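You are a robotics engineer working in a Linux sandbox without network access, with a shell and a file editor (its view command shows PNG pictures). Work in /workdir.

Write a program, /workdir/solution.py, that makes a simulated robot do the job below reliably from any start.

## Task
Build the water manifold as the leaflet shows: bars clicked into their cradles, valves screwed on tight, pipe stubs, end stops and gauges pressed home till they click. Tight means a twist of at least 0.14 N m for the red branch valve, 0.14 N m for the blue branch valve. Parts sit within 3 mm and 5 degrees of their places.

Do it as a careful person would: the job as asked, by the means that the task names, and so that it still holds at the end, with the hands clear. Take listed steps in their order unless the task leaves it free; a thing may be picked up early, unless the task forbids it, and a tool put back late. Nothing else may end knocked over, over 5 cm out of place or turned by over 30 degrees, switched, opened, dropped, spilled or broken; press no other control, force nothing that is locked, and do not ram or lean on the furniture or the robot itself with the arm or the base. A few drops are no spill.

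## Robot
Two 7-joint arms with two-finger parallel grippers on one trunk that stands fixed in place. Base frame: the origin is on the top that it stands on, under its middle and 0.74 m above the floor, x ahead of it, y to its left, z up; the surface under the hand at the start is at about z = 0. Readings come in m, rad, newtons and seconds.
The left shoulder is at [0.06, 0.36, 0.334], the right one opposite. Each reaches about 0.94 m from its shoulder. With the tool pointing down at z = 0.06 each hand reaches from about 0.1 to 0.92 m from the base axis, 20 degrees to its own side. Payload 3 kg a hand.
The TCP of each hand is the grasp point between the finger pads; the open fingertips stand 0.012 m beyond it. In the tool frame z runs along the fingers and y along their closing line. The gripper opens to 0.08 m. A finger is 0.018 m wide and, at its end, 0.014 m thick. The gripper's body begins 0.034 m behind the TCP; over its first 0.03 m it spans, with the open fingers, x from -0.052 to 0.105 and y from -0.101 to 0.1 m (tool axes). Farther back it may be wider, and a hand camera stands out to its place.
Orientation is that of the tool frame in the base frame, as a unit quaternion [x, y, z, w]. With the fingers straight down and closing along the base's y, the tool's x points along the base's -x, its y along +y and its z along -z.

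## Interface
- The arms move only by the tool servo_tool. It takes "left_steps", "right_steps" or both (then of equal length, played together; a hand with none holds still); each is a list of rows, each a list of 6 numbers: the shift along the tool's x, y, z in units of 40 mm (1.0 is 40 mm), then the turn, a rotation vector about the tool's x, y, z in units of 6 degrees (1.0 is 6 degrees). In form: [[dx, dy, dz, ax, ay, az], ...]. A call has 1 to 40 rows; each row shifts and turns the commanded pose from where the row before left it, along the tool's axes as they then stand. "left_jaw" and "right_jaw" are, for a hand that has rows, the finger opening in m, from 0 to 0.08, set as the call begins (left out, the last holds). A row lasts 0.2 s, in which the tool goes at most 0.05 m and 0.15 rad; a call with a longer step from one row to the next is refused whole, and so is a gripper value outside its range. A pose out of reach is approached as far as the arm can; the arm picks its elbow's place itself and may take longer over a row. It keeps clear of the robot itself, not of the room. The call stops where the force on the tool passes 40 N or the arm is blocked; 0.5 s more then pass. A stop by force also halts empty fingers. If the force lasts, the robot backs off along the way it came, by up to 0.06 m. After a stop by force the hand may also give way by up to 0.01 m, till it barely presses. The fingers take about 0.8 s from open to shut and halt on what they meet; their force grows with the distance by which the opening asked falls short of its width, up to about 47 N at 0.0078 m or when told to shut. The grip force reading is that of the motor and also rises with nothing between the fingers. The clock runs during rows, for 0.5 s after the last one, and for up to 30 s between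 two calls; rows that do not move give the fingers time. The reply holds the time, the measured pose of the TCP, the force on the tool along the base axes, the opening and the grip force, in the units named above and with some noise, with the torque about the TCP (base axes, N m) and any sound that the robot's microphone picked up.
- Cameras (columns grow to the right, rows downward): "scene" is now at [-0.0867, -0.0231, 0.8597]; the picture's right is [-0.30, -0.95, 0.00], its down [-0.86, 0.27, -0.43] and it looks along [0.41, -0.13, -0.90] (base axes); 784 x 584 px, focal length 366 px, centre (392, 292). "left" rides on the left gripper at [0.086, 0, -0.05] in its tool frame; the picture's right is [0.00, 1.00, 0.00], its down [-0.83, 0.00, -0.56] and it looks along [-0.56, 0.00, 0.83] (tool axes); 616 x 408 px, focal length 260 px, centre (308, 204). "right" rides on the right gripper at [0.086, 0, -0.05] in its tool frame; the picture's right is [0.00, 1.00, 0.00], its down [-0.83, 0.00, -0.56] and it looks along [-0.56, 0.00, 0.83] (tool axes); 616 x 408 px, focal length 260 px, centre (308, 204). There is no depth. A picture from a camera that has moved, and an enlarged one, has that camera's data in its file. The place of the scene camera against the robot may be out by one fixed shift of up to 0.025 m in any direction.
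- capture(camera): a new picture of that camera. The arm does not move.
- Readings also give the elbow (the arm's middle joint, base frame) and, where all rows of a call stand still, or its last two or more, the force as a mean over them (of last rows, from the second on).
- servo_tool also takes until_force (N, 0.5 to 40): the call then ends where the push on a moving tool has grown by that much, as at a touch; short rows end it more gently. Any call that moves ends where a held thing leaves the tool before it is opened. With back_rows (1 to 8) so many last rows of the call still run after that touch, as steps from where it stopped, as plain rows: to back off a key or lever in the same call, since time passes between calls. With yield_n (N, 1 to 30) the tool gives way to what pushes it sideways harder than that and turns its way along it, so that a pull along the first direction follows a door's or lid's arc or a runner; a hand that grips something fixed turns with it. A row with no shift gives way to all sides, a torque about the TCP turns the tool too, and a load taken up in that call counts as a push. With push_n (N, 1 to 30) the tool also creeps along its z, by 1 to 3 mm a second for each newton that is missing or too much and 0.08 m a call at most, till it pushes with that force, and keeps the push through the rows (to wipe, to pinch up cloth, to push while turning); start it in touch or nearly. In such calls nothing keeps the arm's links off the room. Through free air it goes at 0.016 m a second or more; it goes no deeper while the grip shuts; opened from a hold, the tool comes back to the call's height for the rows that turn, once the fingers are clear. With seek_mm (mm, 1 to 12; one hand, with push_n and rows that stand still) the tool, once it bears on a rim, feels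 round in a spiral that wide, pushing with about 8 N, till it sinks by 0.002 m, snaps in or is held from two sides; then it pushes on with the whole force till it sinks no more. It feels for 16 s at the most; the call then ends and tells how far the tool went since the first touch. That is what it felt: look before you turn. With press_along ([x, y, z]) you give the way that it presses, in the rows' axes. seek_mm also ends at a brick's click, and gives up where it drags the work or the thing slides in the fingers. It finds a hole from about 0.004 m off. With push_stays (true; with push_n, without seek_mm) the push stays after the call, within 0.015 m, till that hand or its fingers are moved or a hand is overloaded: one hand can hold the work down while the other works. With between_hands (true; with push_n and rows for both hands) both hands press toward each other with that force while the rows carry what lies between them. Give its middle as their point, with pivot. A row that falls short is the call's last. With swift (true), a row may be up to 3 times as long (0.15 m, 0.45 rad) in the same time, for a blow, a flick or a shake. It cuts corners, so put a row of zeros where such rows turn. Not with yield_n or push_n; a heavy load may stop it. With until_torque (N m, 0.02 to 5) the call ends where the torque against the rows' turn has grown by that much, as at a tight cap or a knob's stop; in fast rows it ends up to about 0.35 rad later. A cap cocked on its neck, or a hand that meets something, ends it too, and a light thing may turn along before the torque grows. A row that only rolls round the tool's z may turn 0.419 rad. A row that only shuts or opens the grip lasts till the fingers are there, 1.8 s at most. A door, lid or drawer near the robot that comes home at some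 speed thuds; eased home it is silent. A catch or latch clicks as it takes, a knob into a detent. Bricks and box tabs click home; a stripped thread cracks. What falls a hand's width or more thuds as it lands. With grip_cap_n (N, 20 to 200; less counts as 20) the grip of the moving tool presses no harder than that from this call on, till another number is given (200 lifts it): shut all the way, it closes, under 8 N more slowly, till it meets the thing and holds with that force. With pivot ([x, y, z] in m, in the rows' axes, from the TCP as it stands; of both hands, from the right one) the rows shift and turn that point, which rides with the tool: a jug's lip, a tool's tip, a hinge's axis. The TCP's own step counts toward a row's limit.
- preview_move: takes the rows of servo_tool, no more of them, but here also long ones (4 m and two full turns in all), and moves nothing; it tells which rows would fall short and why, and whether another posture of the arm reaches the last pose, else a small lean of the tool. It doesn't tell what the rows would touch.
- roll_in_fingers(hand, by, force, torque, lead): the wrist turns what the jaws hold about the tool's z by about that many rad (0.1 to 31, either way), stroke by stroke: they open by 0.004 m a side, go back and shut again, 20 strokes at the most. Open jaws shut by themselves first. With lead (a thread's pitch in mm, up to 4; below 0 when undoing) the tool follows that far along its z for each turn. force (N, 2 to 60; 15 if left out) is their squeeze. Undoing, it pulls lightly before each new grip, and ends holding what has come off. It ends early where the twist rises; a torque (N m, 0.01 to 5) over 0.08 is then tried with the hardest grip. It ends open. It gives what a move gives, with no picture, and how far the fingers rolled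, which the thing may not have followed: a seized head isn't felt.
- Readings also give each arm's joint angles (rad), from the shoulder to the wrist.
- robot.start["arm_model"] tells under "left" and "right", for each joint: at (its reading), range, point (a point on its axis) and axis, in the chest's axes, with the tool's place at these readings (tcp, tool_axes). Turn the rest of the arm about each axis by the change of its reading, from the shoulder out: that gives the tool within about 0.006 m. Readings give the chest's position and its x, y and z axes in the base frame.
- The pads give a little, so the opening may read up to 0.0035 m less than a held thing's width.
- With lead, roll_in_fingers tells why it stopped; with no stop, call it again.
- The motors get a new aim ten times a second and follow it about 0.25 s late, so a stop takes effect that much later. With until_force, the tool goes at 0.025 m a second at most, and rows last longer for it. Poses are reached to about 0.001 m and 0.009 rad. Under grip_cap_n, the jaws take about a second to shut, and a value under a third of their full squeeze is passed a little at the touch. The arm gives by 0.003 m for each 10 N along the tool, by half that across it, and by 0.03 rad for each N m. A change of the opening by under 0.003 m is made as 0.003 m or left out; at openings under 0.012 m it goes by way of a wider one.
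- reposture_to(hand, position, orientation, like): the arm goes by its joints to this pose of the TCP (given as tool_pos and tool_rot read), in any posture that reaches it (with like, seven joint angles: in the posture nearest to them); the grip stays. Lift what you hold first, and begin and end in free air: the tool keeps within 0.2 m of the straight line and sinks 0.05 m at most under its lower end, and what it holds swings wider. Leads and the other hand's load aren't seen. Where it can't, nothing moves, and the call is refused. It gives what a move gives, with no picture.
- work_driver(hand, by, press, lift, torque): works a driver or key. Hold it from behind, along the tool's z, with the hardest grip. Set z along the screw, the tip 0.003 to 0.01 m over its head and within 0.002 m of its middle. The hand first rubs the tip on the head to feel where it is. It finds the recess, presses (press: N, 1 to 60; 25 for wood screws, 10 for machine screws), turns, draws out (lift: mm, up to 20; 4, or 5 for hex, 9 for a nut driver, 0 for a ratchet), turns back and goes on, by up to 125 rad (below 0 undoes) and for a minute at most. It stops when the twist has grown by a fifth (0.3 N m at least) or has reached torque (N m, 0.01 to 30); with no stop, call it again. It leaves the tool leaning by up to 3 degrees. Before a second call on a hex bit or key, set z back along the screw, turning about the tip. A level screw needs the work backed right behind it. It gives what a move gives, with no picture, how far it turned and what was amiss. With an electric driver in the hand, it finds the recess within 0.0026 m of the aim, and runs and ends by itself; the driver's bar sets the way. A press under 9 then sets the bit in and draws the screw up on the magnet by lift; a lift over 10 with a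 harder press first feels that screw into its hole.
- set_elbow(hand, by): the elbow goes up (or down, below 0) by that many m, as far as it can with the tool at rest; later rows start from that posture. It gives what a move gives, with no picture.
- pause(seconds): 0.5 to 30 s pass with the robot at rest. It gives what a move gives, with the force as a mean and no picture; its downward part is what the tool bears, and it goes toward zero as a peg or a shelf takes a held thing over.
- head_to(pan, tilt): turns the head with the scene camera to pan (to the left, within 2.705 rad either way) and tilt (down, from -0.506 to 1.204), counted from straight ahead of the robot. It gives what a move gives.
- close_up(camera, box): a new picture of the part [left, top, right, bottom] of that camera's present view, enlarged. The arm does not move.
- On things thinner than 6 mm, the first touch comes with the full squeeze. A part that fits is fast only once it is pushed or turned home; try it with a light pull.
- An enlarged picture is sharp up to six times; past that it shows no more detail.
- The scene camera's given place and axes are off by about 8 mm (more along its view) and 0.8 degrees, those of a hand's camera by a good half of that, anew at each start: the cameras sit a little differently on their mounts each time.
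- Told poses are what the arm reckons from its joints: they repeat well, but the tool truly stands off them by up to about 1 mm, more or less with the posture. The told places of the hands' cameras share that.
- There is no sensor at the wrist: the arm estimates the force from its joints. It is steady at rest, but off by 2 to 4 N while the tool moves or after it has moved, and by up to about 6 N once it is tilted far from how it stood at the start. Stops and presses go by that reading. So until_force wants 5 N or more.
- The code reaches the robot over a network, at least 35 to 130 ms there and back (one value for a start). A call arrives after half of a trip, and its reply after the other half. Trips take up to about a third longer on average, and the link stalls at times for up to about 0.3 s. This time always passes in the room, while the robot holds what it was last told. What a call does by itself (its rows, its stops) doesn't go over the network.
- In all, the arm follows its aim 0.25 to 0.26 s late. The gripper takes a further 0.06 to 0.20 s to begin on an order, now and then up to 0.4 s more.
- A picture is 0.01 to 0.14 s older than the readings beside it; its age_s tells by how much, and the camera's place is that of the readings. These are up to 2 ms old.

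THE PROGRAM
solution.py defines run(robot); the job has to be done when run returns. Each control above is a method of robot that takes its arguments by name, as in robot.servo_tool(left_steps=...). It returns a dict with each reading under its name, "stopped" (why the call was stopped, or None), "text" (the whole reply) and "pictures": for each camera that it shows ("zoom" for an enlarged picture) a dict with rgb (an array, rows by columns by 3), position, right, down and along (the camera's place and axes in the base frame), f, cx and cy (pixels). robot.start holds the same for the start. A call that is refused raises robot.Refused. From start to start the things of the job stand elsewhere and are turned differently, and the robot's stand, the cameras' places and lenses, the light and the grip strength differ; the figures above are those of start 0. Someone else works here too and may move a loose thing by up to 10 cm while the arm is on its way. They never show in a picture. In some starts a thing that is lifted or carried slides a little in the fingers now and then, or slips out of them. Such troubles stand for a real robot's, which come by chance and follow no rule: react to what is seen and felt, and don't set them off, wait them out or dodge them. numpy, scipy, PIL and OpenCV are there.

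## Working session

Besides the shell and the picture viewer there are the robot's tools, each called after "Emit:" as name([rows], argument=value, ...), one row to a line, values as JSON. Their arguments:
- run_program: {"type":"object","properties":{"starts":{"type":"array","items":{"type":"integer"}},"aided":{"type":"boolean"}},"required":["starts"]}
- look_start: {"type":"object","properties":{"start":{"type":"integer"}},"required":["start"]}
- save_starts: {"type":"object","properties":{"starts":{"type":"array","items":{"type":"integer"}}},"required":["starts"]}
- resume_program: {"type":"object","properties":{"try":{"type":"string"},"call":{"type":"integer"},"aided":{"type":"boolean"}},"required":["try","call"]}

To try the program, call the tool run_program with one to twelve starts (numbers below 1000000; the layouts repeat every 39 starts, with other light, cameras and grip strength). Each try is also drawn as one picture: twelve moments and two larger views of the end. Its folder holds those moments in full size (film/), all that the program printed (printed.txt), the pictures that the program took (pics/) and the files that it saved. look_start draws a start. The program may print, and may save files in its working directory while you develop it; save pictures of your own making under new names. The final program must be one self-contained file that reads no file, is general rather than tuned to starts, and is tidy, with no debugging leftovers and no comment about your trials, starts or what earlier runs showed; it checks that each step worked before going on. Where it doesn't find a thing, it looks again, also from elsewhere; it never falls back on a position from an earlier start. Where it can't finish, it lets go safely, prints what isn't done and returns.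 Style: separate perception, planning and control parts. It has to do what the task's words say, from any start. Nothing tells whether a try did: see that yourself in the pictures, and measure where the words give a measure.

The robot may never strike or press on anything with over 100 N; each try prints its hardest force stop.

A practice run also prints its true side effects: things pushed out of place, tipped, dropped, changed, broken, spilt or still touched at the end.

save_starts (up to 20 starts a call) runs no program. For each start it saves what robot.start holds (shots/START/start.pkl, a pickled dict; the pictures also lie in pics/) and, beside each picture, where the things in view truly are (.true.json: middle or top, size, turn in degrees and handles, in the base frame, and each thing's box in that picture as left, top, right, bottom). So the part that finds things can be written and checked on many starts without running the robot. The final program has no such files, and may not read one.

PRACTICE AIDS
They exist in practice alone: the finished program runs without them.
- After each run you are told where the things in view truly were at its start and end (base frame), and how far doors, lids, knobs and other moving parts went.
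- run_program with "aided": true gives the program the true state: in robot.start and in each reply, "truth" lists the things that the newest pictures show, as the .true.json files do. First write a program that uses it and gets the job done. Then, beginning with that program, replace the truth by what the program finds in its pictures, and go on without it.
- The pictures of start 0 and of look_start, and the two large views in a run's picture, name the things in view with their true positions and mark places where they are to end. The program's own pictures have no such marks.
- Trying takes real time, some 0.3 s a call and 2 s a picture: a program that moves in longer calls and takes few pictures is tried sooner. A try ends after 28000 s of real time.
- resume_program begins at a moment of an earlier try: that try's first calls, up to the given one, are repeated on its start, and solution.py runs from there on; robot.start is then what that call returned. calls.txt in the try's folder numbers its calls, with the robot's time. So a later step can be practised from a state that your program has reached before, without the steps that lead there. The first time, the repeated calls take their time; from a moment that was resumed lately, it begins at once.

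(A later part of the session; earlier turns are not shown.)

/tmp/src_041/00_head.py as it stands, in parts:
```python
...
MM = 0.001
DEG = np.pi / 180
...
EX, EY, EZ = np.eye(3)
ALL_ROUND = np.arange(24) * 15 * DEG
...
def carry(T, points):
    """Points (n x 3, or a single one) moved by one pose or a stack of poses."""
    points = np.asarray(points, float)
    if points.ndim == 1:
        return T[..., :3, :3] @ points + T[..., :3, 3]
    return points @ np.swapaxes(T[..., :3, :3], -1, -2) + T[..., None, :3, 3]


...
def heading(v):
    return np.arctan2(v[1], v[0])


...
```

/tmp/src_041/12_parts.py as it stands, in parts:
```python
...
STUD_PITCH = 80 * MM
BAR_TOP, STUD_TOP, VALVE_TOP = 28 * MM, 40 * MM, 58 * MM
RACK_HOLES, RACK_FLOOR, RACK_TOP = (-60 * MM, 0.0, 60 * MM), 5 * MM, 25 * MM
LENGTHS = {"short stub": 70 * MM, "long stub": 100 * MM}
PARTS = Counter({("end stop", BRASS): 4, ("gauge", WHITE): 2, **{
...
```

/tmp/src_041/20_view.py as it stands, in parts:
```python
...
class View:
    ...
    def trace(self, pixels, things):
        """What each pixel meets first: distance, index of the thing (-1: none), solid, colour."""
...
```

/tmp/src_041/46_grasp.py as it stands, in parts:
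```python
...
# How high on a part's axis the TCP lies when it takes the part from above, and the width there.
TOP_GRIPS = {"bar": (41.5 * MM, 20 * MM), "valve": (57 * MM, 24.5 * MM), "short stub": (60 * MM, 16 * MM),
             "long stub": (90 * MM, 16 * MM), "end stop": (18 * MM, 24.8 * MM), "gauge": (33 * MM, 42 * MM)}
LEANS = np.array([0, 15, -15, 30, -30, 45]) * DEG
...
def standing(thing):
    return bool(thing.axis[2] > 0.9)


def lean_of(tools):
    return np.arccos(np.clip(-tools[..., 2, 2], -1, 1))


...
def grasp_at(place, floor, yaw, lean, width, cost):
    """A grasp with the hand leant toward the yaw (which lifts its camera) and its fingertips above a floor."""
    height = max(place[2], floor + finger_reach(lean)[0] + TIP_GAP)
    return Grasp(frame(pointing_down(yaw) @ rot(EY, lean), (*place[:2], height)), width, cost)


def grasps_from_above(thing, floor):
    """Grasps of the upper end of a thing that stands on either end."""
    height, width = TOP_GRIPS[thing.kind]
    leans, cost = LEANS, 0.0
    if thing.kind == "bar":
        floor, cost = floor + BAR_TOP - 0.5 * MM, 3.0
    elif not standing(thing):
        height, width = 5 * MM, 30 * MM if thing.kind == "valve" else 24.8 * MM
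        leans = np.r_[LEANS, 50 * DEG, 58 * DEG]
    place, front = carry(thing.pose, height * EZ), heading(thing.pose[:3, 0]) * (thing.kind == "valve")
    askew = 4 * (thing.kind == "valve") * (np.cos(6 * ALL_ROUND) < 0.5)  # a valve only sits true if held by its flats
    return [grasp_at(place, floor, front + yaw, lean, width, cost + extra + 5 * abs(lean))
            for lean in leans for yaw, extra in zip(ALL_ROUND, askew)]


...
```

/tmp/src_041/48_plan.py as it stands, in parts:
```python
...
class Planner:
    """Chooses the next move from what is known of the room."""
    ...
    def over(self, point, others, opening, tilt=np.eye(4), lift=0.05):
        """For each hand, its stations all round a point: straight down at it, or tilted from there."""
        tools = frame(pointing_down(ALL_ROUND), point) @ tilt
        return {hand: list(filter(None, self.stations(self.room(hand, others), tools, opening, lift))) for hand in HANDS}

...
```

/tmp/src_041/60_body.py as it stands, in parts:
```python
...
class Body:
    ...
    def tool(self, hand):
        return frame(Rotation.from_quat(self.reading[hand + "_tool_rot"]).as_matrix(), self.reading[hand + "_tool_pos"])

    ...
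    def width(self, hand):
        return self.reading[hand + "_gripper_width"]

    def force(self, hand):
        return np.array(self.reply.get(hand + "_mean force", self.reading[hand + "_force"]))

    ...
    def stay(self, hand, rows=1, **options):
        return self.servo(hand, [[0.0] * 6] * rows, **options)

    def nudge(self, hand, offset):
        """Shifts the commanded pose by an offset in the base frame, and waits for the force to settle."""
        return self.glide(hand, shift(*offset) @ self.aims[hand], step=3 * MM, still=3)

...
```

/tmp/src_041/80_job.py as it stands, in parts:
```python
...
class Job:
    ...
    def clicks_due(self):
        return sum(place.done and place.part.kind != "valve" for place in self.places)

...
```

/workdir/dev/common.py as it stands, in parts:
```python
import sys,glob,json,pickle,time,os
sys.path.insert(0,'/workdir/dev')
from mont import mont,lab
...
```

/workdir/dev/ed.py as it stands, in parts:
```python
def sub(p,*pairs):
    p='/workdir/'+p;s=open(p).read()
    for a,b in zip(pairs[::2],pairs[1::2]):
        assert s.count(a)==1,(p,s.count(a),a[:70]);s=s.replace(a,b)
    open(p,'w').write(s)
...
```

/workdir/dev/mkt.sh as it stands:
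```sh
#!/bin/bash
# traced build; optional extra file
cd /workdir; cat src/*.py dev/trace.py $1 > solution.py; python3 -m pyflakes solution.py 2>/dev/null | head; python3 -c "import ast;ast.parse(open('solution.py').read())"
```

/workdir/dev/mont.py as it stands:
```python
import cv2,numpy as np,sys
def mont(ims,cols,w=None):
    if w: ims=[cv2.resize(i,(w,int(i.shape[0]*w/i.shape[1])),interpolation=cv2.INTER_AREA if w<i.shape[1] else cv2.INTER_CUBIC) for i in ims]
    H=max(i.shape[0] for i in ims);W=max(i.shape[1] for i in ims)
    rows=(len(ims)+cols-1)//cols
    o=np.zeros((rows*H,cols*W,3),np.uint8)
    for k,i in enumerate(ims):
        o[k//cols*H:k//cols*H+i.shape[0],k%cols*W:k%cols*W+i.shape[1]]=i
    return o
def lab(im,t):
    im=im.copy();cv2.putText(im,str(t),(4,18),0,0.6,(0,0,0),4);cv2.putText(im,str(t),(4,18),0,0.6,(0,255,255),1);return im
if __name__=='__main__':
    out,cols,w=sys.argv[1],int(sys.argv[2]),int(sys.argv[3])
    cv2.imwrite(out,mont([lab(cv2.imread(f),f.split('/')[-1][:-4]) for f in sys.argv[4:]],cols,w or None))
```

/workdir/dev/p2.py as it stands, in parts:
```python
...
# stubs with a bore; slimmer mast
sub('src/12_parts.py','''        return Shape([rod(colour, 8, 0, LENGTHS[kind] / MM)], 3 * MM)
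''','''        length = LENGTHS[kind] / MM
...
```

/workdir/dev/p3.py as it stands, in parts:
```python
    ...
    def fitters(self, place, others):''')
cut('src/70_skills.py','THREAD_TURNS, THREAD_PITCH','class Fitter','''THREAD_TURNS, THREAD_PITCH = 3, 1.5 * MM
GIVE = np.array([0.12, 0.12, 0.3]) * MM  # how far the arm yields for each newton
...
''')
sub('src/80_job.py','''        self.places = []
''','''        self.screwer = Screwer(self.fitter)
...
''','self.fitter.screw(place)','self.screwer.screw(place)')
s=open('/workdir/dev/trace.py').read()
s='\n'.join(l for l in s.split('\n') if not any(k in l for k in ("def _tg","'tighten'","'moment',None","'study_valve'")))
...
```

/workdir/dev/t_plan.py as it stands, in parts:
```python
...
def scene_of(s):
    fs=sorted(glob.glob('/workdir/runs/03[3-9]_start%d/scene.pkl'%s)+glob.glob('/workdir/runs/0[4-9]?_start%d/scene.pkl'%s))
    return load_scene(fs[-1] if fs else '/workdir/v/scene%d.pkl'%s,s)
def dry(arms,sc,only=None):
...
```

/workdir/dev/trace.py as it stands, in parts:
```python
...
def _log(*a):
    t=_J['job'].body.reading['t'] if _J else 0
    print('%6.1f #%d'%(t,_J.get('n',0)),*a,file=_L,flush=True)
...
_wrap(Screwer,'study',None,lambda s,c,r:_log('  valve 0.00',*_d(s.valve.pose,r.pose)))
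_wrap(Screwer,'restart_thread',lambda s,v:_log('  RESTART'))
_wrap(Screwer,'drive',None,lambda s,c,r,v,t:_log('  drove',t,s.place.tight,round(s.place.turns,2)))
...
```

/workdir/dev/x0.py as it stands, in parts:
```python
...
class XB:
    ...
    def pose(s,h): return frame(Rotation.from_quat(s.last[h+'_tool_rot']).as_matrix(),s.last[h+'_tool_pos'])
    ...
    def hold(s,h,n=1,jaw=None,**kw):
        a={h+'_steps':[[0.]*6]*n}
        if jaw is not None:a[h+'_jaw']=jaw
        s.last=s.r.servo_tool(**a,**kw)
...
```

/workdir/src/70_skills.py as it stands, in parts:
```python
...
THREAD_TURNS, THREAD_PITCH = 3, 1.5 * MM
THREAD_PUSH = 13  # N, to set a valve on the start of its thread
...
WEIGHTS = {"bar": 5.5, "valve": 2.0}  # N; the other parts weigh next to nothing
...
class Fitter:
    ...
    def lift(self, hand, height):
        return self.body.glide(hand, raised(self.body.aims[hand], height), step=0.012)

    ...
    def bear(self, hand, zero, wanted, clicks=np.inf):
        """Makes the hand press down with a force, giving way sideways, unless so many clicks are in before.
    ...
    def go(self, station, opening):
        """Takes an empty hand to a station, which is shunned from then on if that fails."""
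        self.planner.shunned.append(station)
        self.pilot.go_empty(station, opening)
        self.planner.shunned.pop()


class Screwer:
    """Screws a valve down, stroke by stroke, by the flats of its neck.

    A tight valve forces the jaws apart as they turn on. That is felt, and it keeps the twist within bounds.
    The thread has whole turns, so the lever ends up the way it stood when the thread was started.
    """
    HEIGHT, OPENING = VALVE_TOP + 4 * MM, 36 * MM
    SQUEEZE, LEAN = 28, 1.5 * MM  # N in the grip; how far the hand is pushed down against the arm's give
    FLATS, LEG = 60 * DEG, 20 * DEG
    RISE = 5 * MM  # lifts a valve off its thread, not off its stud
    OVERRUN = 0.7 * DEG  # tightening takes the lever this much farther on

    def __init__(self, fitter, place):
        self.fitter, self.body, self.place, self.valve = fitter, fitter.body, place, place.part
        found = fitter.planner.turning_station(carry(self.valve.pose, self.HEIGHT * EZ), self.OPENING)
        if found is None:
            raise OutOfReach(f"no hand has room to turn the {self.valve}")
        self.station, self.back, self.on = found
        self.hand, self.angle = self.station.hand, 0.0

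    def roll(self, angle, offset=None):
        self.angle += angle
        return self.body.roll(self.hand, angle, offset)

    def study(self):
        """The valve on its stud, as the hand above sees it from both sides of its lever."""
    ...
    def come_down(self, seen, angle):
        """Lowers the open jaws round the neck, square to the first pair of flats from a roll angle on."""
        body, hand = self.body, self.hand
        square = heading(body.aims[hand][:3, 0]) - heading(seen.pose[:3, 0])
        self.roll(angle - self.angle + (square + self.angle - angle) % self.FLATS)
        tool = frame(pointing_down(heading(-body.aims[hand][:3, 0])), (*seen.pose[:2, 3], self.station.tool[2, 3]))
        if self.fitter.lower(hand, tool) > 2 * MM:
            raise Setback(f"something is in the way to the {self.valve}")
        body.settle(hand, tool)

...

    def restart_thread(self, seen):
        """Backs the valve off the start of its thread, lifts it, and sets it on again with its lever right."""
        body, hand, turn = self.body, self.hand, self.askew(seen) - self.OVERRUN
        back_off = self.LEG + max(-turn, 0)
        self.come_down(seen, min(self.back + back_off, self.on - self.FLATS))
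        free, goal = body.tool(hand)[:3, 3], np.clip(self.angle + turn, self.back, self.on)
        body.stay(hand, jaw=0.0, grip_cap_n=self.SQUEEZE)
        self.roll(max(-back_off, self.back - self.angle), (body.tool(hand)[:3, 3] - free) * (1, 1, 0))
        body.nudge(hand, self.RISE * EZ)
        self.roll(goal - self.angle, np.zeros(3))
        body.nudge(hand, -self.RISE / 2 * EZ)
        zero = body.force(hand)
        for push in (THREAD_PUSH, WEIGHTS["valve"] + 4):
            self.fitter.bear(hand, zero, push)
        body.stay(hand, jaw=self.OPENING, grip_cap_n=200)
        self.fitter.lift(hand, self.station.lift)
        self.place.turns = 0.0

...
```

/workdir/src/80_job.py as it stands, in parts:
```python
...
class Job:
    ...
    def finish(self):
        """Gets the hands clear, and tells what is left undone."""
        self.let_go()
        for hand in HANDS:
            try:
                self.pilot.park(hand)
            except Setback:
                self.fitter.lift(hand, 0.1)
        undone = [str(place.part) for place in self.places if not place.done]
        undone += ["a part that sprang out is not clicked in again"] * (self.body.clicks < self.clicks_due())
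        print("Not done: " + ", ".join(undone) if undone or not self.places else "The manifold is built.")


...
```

```bash
cd /workdir && cat dev/ed.py && cat > /tmp/e1.py <<'E'
import sys;sys.path.insert(0,'/workdir/dev')
from ed import *
sub('src/12_parts.py','''BAR_TOP, STUD_TOP, VALVE_TOP = 28 * MM, 40 * MM, 58 * MM
''','''BAR_TOP, STUD_TOP, VALVE_TOP = 28 * MM, 40 * MM, 58 * MM
NECK_FLATS, FOOT_FLATS = 45 * DEG, 60 * DEG  # a valve's neck has eight sides, its foot six; each has a corner at the lever
''')
sub('src/46_grasp.py','''    leans, cost = LEANS, 0.0
    if thing.kind == "bar":''','''    leans, cost, front, askew = LEANS, 0.0, 0.0, np.zeros(len(ALL_ROUND))
    if thing.kind == "valve":  # it only sits true if held by its flats
        flats = NECK_FLATS if standing(thing) else FOOT_FLATS
        front = heading(thing.pose[:3, 0]) + flats / 2 - np.pi / 2
        askew = 4 * (np.cos(2 * np.pi * ALL_ROUND / flats) < 0.5)
    if thing.kind == "bar":''','''    place, front = carry(thing.pose, height * EZ), heading(thing.pose[:3, 0]) * (thing.kind == "valve")
    askew = 4 * (thing.kind == "valve") * (np.cos(6 * ALL_ROUND) < 0.5)  # a valve only sits true if held by its flats
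    return [grasp_at(place, floor,''','''    return [grasp_at(carry(thing.pose, height * EZ), floor,''','"valve": (57 * MM, 24.5 * MM)','"valve": (57 * MM, 24 * MM)')
P='src/70_skills.py'
sub(P,'''    FLATS, LEG = 60 * DEG, 20 * DEG
''','''    LEG = 20 * DEG  # so far it turns between two readings of the jaws
''','''        square = heading(body.aims[hand][:3, 0]) - heading(seen.pose[:3, 0])
        self.roll(angle - self.angle + (square + self.angle - angle) % self.FLATS)''','''        square = heading(body.aims[hand][:3, 0]) - heading(seen.pose[:3, 0]) - NECK_FLATS / 2
        self.roll(angle - self.angle + (square + self.angle - angle) % NECK_FLATS)''')
s=open(P).read();i=s.index('    def restart_thread')
s=s[:i]+'''    def restart_thread(self, seen, turn):
        """Lifts the valve off the start of its thread, and sets it on again turned clockwise by an angle."""
        body, hand = self.body, self.hand
        self.come_down(seen, min(self.back + max(-turn, 0), self.on - NECK_FLATS))
        free = body.tool(hand)[:3, 3]
        body.stay(hand, jaw=0.0, grip_cap_n=self.SQUEEZE)
        body.nudge(hand, (body.tool(hand)[:3, 3] - free) * (1, 1, 0) + self.RISE * EZ)
        self.roll(np.clip(self.angle + turn, self.back, self.on) - self.angle, np.zeros(3))
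        body.nudge(hand, -self.RISE / 2 * EZ)
        zero = body.force(hand)
        for push in (THREAD_PUSH, WEIGHTS["valve"] + 4):
            self.fitter.bear(hand, zero, push)
        body.stay(hand, jaw=self.OPENING, grip_cap_n=200)
        self.fitter.lift(hand, self.station.lift)

    def set_lever(self):
        """Makes sure that a valve starts its thread with the lever right; gives it as it is then seen."""
        for tries_left in (2, 1, 0):
            seen = self.study()
            turn = self.askew(seen) - self.OVERRUN
            if self.place.turns or abs(turn) < self.LEEWAY - self.OVERRUN or not tries_left:
                return seen
            self.restart_thread(seen, turn)

    def stroke(self, way):
        """Grips the valve and turns it, following it; gives the angle, and whether it has met an end of its thread."""
        body, hand, start, widths, at_end = self.body, self.hand, self.angle, [], False
        free, sinks = body.tool(hand)[:3, 3], THREAD_PITCH * self.LEG / (2 * np.pi)
        body.stay(hand, jaw=0.0, grip_cap_n=200 if self.place.tight else self.SQUEEZE)
        body.nudge(hand, -self.LEAN * EZ)
        while self.back <= self.angle + way * self.LEG <= self.on and not at_end:
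            widths.append(body.width(hand))
            pulled = (body.tool(hand)[:3, 3] - free) * (1, 1, 0)
            free = free + pulled
            if self.roll(way * self.LEG, pulled - way * sinks * EZ):
                break
            at_end = body.width(hand) > min(widths) + 0.5 * MM
        body.stay(hand, jaw=self.OPENING, grip_cap_n=200)
        body.nudge(hand, (self.LEAN + len(widths) * sinks) * EZ)
        return self.angle - start, at_end

    def drive(self, seen, way):
        """Turns the valve to the end of its thread: clockwise if the way is 1, back if it is -1."""
        place, first = self.place, self.back if way > 0 else self.on - NECK_FLATS
        before, at_end = place.turns, False
        self.come_down(seen, first)
        while abs(place.turns - before) < THREAD_TURNS + 1 and not at_end:
            self.roll(-((self.angle - first) // NECK_FLATS) * NECK_FLATS)
            angle, at_end = self.stroke(way)
            place.turns += angle / (2 * np.pi)
            place.tight = at_end and way > 0 and place.turns > THREAD_TURNS - 0.5
        if way < 0 and place.turns < 0.5:
            place.turns = 0.0
        self.fitter.lift(self.hand, self.station.lift)

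    def screw(self):
        """Screws the valve tight. If its thread took late and the lever ends askew, it undoes it and starts over."""
        self.fitter.go(self.station, self.OPENING)
        for tries_left in (2, 1, 0):
            self.drive(self.set_lever(), 1)
            seen = self.study()
            if not self.place.tight or abs(self.askew(seen)) < self.LEEWAY or not tries_left:
                return
            self.drive(seen, -1)
'''
open(P,'w').write(s)
sub(P,'''    OVERRUN = 0.7 * DEG  # tightening takes the lever this much farther on
''','''    OVERRUN = 0.7 * DEG  # tightening takes the lever this much farther on
    LEEWAY = 4.5 * DEG
''')
sub('src/80_job.py','''        undone += ["a part that sprang out is not clicked in again"] * (self.body.clicks < self.clicks_due())
''','''        if self.body.clicks < self.clicks_due():
            undone.append("a part that sprang out is not clicked in again")
''')
sub('dev/trace.py',"lambda s,v:_log('  RESTART')","lambda s,v,t:_log('  RESTART')")
E
python3 /tmp/e1.py && grep -n "FLATS" src/*.py && sed -n 44,62p src/46_grasp.py && grep -n "def pointing_down" -A6 src/00_head.py && grep -n "def rod" -A10 src/10_solids.py && grep -n "def lathe" -A10 src/10_solids.py
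```

```text
def sub(p,*pairs):
    p='/workdir/'+p;s=open(p).read()
    for a,b in zip(pairs[::2],pairs[1::2]):
        assert s.count(a)==1,(p,s.count(a),a[:70]);s=s.replace(a,b)
    open(p,'w').write(s)
def cut(p,start,end,new):
    p='/workdir/'+p;s=open(p).read();assert s.count(start)==1,(s.count(start),start);i=s.index(start);j=s.index(end,i+1) if end else len(s)
    open(p,'w').write(s[:i]+new+s[j:])
src/12_parts.py:11:NECK_FLATS, FOOT_FLATS = 45 * DEG, 60 * DEG  # a valve's neck has eight sides, its foot six; each has a corner at the lever
src/46_grasp.py:56:        flats = NECK_FLATS if standing(thing) else FOOT_FLATS
src/70_skills.py:330:        square = heading(body.aims[hand][:3, 0]) - heading(seen.pose[:3, 0]) - NECK_FLATS / 2
src/70_skills.py:331:        self.roll(angle - self.angle + (square + self.angle - angle) % NECK_FLATS)
src/70_skills.py:344:        self.come_down(seen, min(self.back + max(-turn, 0), self.on - NECK_FLATS))
src/70_skills.py:384:        place, first = self.place, self.back if way > 0 else self.on - NECK_FLATS
src/70_skills.py:388:            self.roll(-((self.angle - first) // NECK_FLATS) * NECK_FLATS)

def grasp_at(place, floor, yaw, lean, width, cost):
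    """A grasp with the hand leant toward the yaw (which lifts its camera) and its fingertips above a floor."""
    height = max(place[2], floor + finger_reach(lean)[0] + TIP_GAP)
    return Grasp(frame(pointing_down(yaw) @ rot(EY, lean), (*place[:2], height)), width, cost)


def grasps_from_above(thing, floor):
    """Grasps of the upper end of a thing that stands on either end."""
    height, width = TOP_GRIPS[thing.kind]
    leans, cost, front, askew = LEANS, 0.0, 0.0, np.zeros(len(ALL_ROUND))
    if thing.kind == "valve":  # it only sits true if held by its flats
        flats = NECK_FLATS if standing(thing) else FOOT_FLATS
        front = heading(thing.pose[:3, 0]) + flats / 2 - np.pi / 2
        askew = 4 * (np.cos(2 * np.pi * ALL_ROUND / flats) < 0.5)
    if thing.kind == "bar":
        floor, cost = floor + BAR_TOP - 0.5 * MM, 3.0
    elif not standing(thing):
        height, width = 5 * MM, 30 * MM if thing.kind == "valve" else 24.8 * MM
118:def pointing_down(yaw):
119-    """Tool axes with the fingers straight down; the hand camera looks toward the yaw."""
120-    return rot(EZ, yaw) @ np.diag([-1.0, 1.0, -1.0])
121-
122-
123-def raised(T, height):
124-    return shift(z=height) @ T
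43:def rod(colour, radius, z0, z1, sides=24, pose=np.eye(4)):
44-    return lathe(colour, [(radius, z0), (radius, z1)], sides, pose)
45-
46-
47-class Shape:
48-    """A set of solids that move together."""
49-
50-    def __init__(self, solids, spacing=4 * MM):
51-        self.solids, self.spacing = solids, spacing
52-        self.colours = np.array([s.colour for s in solids])
53-        self.corners = np.concatenate([s.corners for s in solids])
36:def lathe(colour, profile, sides=24, pose=np.eye(4)):
37-    """A body of revolution about z from (radius, z) pairs."""
38-    a = np.arange(sides) * 2 * np.pi / sides
39-    rings = [np.stack([r * np.cos(a), r * np.sin(a), np.full(sides, z)], -1) for r, z in profile]
40-    return Solid(colour, carry(pose, np.concatenate(rings)))
41-
42-
43-def rod(colour, radius, z0, z1, sides=24, pose=np.eye(4)):
44-    return lathe(colour, [(radius, z0), (radius, z1)], sides, pose)
45-
46-
```

```bash
cd /workdir && cat > dev/x_redo.py <<'E'


_sl=Screwer.set_lever
def _set_lever(self):
    k=_J['k']=_J.get('k',0)+1
    if k in (2,6) and not self.place.turns:
        seen=self.study();_log('  FORCED',k)
        self.restart_thread(seen,self.askew(seen)+(12*DEG if int(abs(self.body.reading['t'])*10)%2 else -12*DEG))
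        if k==2: return self.study()
    return _sl(self)
Screwer.set_lever=_set_lever
E
sed -i 's/>8000/>5400/' dev/trace.py; bash dev/mkt.sh dev/x_redo.py; cat dev/t_plan.py | head -40; cat dev/common.py
```

```text
from common import *
def scene_of(s):
    fs=sorted(glob.glob('/workdir/runs/03[3-9]_start%d/scene.pkl'%s)+glob.glob('/workdir/runs/0[4-9]?_start%d/scene.pkl'%s))
    return load_scene(fs[-1] if fs else '/workdir/v/scene%d.pkl'%s,s)
def dry(arms,sc,only=None):
    post={h:PARKED for h in HANDS};P=Planner(arms,sc,post.get);out=[]
    places=leaflet_steps(sc.board)
    for t in list(P.hemmed_in(places)):
        m=P.first_of([(t,None,1)]);out.append('HEM %s %s'%(t,m and round(m.cost)))
        if m: m.thing.pose=m.target
    for place in places:
        if only and place.part.kind not in only: continue
        for k in range(6):
            t0=time.time();m=P.next_move(place);dt=time.time()-t0
            if m is None: out.append('FAIL '+str(place.part));sc.mounted.append(place.part);break
            if m.cost>12 or dt>8 or m.way=='slide' or m.grasp.slack<.012 or os.environ.get('V'):
              out.append('%s%s%s %d>%d c%.0f%s'%(m.pick.hand[0].upper(),{RED:'r',BLUE:'b'}.get(m.thing.colour,''),m.thing.kind[:2],round(lean_of(m.pick.tool)/DEG)*np.sign(m.pick.tool[2,0]),round(lean_of(m.drop.tool)/DEG)*np.sign(m.drop.tool[2,0]),m.cost,' t%.0f'%dt if dt>8 else '')+{'mount':'','carry':'~','slide':' SLIDE'}[m.way]+' CRAMP'*(m.grasp.slack<.012))
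            post[m.pick.hand]=m.drop.posture;post[other(m.pick.hand)]=PARKED
            if m.way=='mount': sc.loose.remove(m.thing);sc.mounted.append(place.part);break
            m.thing.pose=at_rest(m.thing.kind,m.target,BOARD_TOP*sc.on_board(Thing(m.thing.kind,m.thing.colour,m.target)))
        else: out.append('LOOP '+str(place.part));sc.mounted.append(place.part)
        if place.part.kind=='valve':
            r=P.turning_station(carry(place.part.pose,Screwer.HEIGHT*EZ),Screwer.OPENING)
            if r is None or r[2]-r[1]<2.2: out.append('TURN %s %s'%(place.part.middle[:2],r and (r[0].hand,round((r[2]-r[1])/DEG))))
        elif not P.pressing_station(place.part): out.append('NOPRESS %s'%place.part)
    return out
if __name__=='__main__':
  for s in map(int,sys.argv[1:]):
    t0=time.time();out=dry(*scene_of(s),only=os.environ.get('ONLY','').split(',') if 'ONLY' in os.environ else None);print(s,round(time.time()-t0),' | '.join(out),flush=True)
import sys,glob,json,pickle,time,os
sys.path.insert(0,'/workdir/dev')
from mont import mont,lab
for _f in sorted(glob.glob('/workdir/src/*.py')): exec(compile(open(_f).read(),_f,'exec'))
def loadpic(f):
    f=f.rsplit('.',1)[0] if f.endswith(('.png','.json')) else f
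    d=json.load(open(f+'.json'))
    d={k:(np.array(v) if isinstance(v,list) else v) for k,v in d.items()}
    d['rgb']=np.ascontiguousarray(cv2.imread(f+'.png')[...,::-1]);return d
PAL=np.array([[60,90,60],[110,150,190],[0,220,255],[0,0,255],[255,60,0],[255,255,255],[110,110,110],[255,0,255]],float)
def showclass(v): return (np.moveaxis(v.share,0,-1)/255@PAL[:7]).clip(0,255).astype('u1')
def overlay(v,things,im=None,others=None,col=(0,255,0),k=1):
    im=np.ascontiguousarray(v.rgb[...,::-1]) if im is None else im
    if k!=1 and im.shape[1]==v.size[0]: im=cv2.resize(im,None,fx=k,fy=k,interpolation=cv2.INTER_CUBIC)
    for t in things:
        P,n,i=outline(v,t,others or things,count=900)
        for u in (v.project(P)+.5)*k-.5: im[int(round(u[1])),int(round(u[0]))]=col
    return im
def wire(v,things,im=None,col=(255,0,255),k=1):
    im=np.ascontiguousarray(v.rgb[...,::-1]) if im is None else im
    if k!=1 and im.shape[1]==v.size[0]: im=cv2.resize(im,None,fx=k,fy=k,interpolation=cv2.INTER_CUBIC)
    for t in things:
        for s in t.shape.solids:
            c=carry(t.pose,s.corners)
            if v.local(c)[:,2].min()<0.005: continue
            u=cv2.convexHull(((v.project(c)+.5)*k-.5).astype('f4'))
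            cv2.polylines(im,[(u*16).astype('i4')],True,col,1,cv2.LINE_AA,4)
    return im
def load_survey(d):
    D=pickle.load(open(d+'/survey.pkl','rb'))
    shots={h:[[Shot(dict(p,rgb=cv2.imdecode(p['rgb'],1)),o,b) for p,o,b in l] for l in D['shots'][h]] for h in HANDS}
    cams={}
    for h in HANDS:
        c=Camera.__new__(Camera);c.on_tool=D['on_tool'][h];c.mount=np.eye(4);c.cast=0.;cams[h]=c
    return D,shots,cams
def truth_of(s):
    out=[]
    for f in glob.glob('/workdir/shots/%d/pics/*.true.json'%(s%39)):
        for t in json.load(open(f))['things']:
            if not any(u['name']==t['name'] and np.linalg.norm(np.subtract(u['centre'],t['centre']))<0.005 for u in out): out.append(t)
    return out
def kind_of(name):
    w=name.split();return {'bar':'bar','valve':'valve','stub':w[0]+' stub','stop':'end stop','gauge':'gauge','holder':'rack'}.get(w[-1])
def draw(things,k=500):
    im=np.zeros((int(.95*k),int(1.9*k),3),'u1');f=lambda p:np.c_[(0.95-p[:,1])*k,(0.82-p[:,0])*k]
    for t in things:
        for s in t.shape.solids:
            cv2.polylines(im,[(cv2.convexHull(f(carry(t.pose,s.corners)).astype('f4'))*16).astype('i4')],True,PAL[s.colour].tolist(),1,cv2.LINE_AA,4)
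    return im
def load_scene(f,s):
    start=pickle.load(open('/workdir/shots/%d/start.pkl'%(s%39),'rb'));arms={h:Arm(start,h) for h in HANDS}
    sc=Scene([a.foot for a in arms.values()]);sc.unseen=[]
    for t in [Thing(*t) for t in pickle.load(open(f,'rb'))]:
        if t.kind=='board': sc.set_board(t)
        elif t.kind=='leaflet': sc.fixed.append(t)
        elif t.kind not in('mast','arm foot'): sc.loose.append(t)
    return arms,sc
np.set_printoptions(precision=3,suppress=True,linewidth=200)
def picture_of(d,nums):
    fs=sorted(glob.glob(d+'/pics/*.png'),key=lambda f:int(f.split('/')[-1].split('_')[0]))[3:];ps=[loadpic(fs[n]) for n in nums]
    if len(ps)==4: return {**ps[0],'rgb':np.vstack([np.hstack([ps[0]['rgb'],ps[1]['rgb']]),np.hstack([ps[2]['rgb'],ps[3]['rgb']])])}
    return ps[0]
def told(p): return frame(Rotation.from_matrix(np.transpose([p['right'],p['down'],p['along']])).as_matrix(),p['position'])
def calls(d):
    out=[];f=open(d+'/calls.pkl','rb')
    while 1:
        try: out.append(pickle.load(f))
        except Exception: return out
def view_of(d,spec):
    nums,mount,cast,fingers,balls=spec;cast=np.array([-.6,-.66])*cast if np.isscalar(cast) else cast;p=picture_of(d,nums);v=View(p,told(p)@mount if mount[2,2]>.9 else mount,cast);v.mask_robot(fingers,balls);return v
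def crop(v,im,p,r=.06,n=300):
    u=v.project(p);h=max(int(r*v.f/v.local(p)[2]),10)
    M=np.array([[n/2/h,0,n/2-u[0]*n/2/h],[0,n/2/h,n/2-u[1]*n/2/h]]);return cv2.warpAffine(im,M,(n,n),flags=cv2.INTER_CUBIC)
def dumps(d):
    out=[];f=open(d+'/dump.pkl','rb')
    while 1:
        try: out.append(pickle.load(f))
        except Exception: return out
PARKED=PARKS[0]
def mid_scene(things,s):
    """A scene from dumped things; those at their places count as mounted."""
    pickle.dump(things,open('/tmp/_s%d.pkl'%os.getpid(),'wb'));arms,sc=load_scene('/tmp/_s%d.pkl'%os.getpid(),s);places=leaflet_steps(sc.board)
    for p in places:
        t=next((t for t in sc.loose if t.kind==p.part.kind and np.allclose(t.pose,p.part.pose,atol=1e-6)),None)
        if t: sc.loose.remove(t);sc.mounted.append(p.part);p.done=True
    return arms,sc,places
```

```bash
cd /workdir && cat > dev/t_plan2.py <<'E'
from t_plan import *
_nm=Planner.next_move;offs=[]
def nm(s,p):
    m=_nm(s,p)
    if m and m.way=='mount' and m.thing.kind=='valve': offs.append('%d/%d'%(round((heading(m.grasp.hold[1,:3])%NECK_FLATS-NECK_FLATS/2)/DEG),round(lean_of(m.drop.tool)/DEG)))
    return m
Planner.next_move=nm
for s in map(int,sys.argv[1:]):
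    offs.clear();t0=time.time();out=dry(*scene_of(s),only=['bar','valve']);print(s,round(time.time()-t0),offs,' | '.join(out),flush=True)
E
timeout 200 python3 dev/t_plan2.py 54 56 && (nohup python3 dev/t_plan2.py $(seq 0 19) > /tmp/pl_a.txt 2>&1 &) && (nohup python3 dev/t_plan2.py $(seq 20 38) > /tmp/pl_b.txt 2>&1 &); sleep 120; cat /tmp/pl_a.txt /tmp/pl_b.txt
```

```text
54 71 ['0/0', '0/0', '0/0', '0/15', '0/0', '0/0'] Rbba 0>0 c7 t9~ | Rbva -30>60 c12~ | Rbva 0>0 c6 t8~ | Lrva 0>0 c5 t10~
56 58 ['0/0', '0/0', '0/0', '0/15', '0/0', '0/0'] Lrva 0>0 c4 t8~
0 71 ['0/0', '0/0', '0/0', '0/0', '0/0', '0/0'] HEM blue valve 7 | Lrva 0>0 c4 t11~ | Rrva 0>0 c6 t12~
20 73 ['0/0', '0/0', '0/0', '0/0', '0/0', '0/0'] HEM red valve 8 | Rrva 0>0 c5 t13~ | Rrva 0>0 c5 t11~
```

```bash
cd /workdir && sed -n '/^class Screwer/,$p' src/70_skills.py; tail -12 solution.py
```

```text
class Screwer:
    """Screws a valve down, stroke by stroke, by the flats of its neck.

    A tight valve forces the jaws apart as they turn on. That is felt, and it keeps the twist within bounds.
    The thread has whole turns, so the lever ends up the way it stood when the thread was started.
    """
    HEIGHT, OPENING = VALVE_TOP + 4 * MM, 36 * MM
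    SQUEEZE, LEAN = 28, 1.5 * MM  # N in the grip; how far the hand is pushed down against the arm's give
    LEG = 20 * DEG  # so far it turns between two readings of the jaws
    RISE = 5 * MM  # lifts a valve off its thread, not off its stud
    OVERRUN = 0.7 * DEG  # tightening takes the lever this much farther on
    LEEWAY = 4.5 * DEG

    def __init__(self, fitter, place):
        self.fitter, self.body, self.place, self.valve = fitter, fitter.body, place, place.part
        found = fitter.planner.turning_station(carry(self.valve.pose, self.HEIGHT * EZ), self.OPENING)
        if found is None:
            raise OutOfReach(f"no hand has room to turn the {self.valve}")
        self.station, self.back, self.on = found
        self.hand, self.angle = self.station.hand, 0.0

    def roll(self, angle, offset=None):
        self.angle += angle
        return self.body.roll(self.hand, angle, offset)

    def study(self):
        """The valve on its stud, as the hand above sees it from both sides of its lever."""
        views, rated, valve = [], [], self.valve
        middle, aside = (self.back + self.on) / 2, np.array([35, -35]) * DEG
        facing = middle + wrap(heading(self.station.tool[:3, 0]) - heading(valve.pose[:3, 0]) - middle)
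        for angle in np.clip(facing, self.back + aside[0], self.on - aside[0]) + aside:
            self.roll(angle - self.angle)
            views += self.fitter.pilot.look(self.hand, close=True)[1:]
        others = without(self.fitter.scene.things, valve)
        for yaw in ALL_ROUND[::2]:
            seen = Thing(valve.kind, valve.colour, valve.pose @ shift(z=2 * MM) @ spin(EZ, yaw))
            rated.append((agreement(seen, views, others)[0], seen))
        seen = max(rated, key=lambda r: r[0])[1]
        fit(seen, views, others, seen.pose, (1 * MM, 1 * MM, 3 * MM, 0, 0, 0.3))
        if agreement(seen, views, others)[0] < 0.15 and not self.place.turns:
            raise Astray(valve)
        return seen

    def come_down(self, seen, angle):
        """Lowers the open jaws round the neck, square to the first pair of flats from a roll angle on."""
        body, hand = self.body, self.hand
        square = heading(body.aims[hand][:3, 0]) - heading(seen.pose[:3, 0]) - NECK_FLATS / 2
        self.roll(angle - self.angle + (square + self.angle - angle) % NECK_FLATS)
        tool = frame(pointing_down(heading(-body.aims[hand][:3, 0])), (*seen.pose[:2, 3], self.station.tool[2, 3]))
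        if self.fitter.lower(hand, tool) > 2 * MM:
            raise Setback(f"something is in the way to the {self.valve}")
        body.settle(hand, tool)

    def askew(self, seen):
        """By how much the lever has to turn clockwise to stand as the leaflet shows it."""
        return wrap(heading(seen.pose[:3, 0]) - heading(self.valve.pose[:3, 0]))

    def restart_thread(self, seen, turn):
        """Lifts the valve off the start of its thread, and sets it on again turned clockwise by an angle."""
        body, hand = self.body, self.hand
        self.come_down(seen, min(self.back + max(-turn, 0), self.on - NECK_FLATS))
        free = body.tool(hand)[:3, 3]
        body.stay(hand, jaw=0.0, grip_cap_n=self.SQUEEZE)
        body.nudge(hand, (body.tool(hand)[:3, 3] - free) * (1, 1, 0) + self.RISE * EZ)
        self.roll(np.clip(self.angle + turn, self.back, self.on) - self.angle, np.zeros(3))
        body.nudge(hand, -self.RISE / 2 * EZ)
        zero = body.force(hand)
        for push in (THREAD_PUSH, WEIGHTS["valve"] + 4):
            self.fitter.bear(hand, zero, push)
        body.stay(hand, jaw=self.OPENING, grip_cap_n=200)
        self.fitter.lift(hand, self.station.lift)

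    def set_lever(self):
        """Makes sure that a valve starts its thread with the lever right; gives it as it is then seen."""
        for tries_left in (2, 1, 0):
            seen = self.study()
            turn = self.askew(seen) - self.OVERRUN
            if self.place.turns or abs(turn) < self.LEEWAY - self.OVERRUN or not tries_left:
                return seen
            self.restart_thread(seen, turn)

    def stroke(self, way):
        """Grips the valve and turns it, following it; gives the angle, and whether it has met an end of its thread."""
        body, hand, start, widths, at_end = self.body, self.hand, self.angle, [], False
        free, sinks = body.tool(hand)[:3, 3], THREAD_PITCH * self.LEG / (2 * np.pi)
        body.stay(hand, jaw=0.0, grip_cap_n=200 if self.place.tight else self.SQUEEZE)
        body.nudge(hand, -self.LEAN * EZ)
        while self.back <= self.angle + way * self.LEG <= self.on and not at_end:
            widths.append(body.width(hand))
            pulled = (body.tool(hand)[:3, 3] - free) * (1, 1, 0)
            free = free + pulled
            if self.roll(way * self.LEG, pulled - way * sinks * EZ):
                break
            at_end = body.width(hand) > min(widths) + 0.5 * MM
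        body.stay(hand, jaw=self.OPENING, grip_cap_n=200)
        body.nudge(hand, (self.LEAN + len(widths) * sinks) * EZ)
        return self.angle - start, at_end

    def drive(self, seen, way):
        """Turns the valve to the end of its thread: clockwise if the way is 1, back if it is -1."""
        place, first = self.place, self.back if way > 0 else self.on - NECK_FLATS
        before, at_end = place.turns, False
        self.come_down(seen, first)
        while abs(place.turns - before) < THREAD_TURNS + 1 and not at_end:
            self.roll(-((self.angle - first) // NECK_FLATS) * NECK_FLATS)
            angle, at_end = self.stroke(way)
            place.turns += angle / (2 * np.pi)
            place.tight = at_end and way > 0 and place.turns > THREAD_TURNS - 0.5
        if way < 0 and place.turns < 0.5:
            place.turns = 0.0
        self.fitter.lift(self.hand, self.station.lift)

    def screw(self):
        """Screws the valve tight. If its thread took late and the lever ends askew, it undoes it and starts over."""
        self.fitter.go(self.station, self.OPENING)
        for tries_left in (2, 1, 0):
            self.drive(self.set_lever(), 1)
            seen = self.study()
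            if not self.place.tight or abs(self.askew(seen)) < self.LEEWAY or not tries_left:
                return
            self.drive(seen, -1)
    job.finish();_log('END',[str(p.part) for p in job.places if not p.done],'real',round(time.time()-t0),'cpu',round(time.process_time()))


_sl=Screwer.set_lever
def _set_lever(self):
    k=_J['k']=_J.get('k',0)+1
    if k in (2,6) and not self.place.turns:
        seen=self.study();_log('  FORCED',k)
        self.restart_thread(seen,self.askew(seen)+(12*DEG if int(abs(self.body.reading['t'])*10)%2 else -12*DEG))
        if k==2: return self.study()
    return _sl(self)
Screwer.set_lever=_set_lever
```

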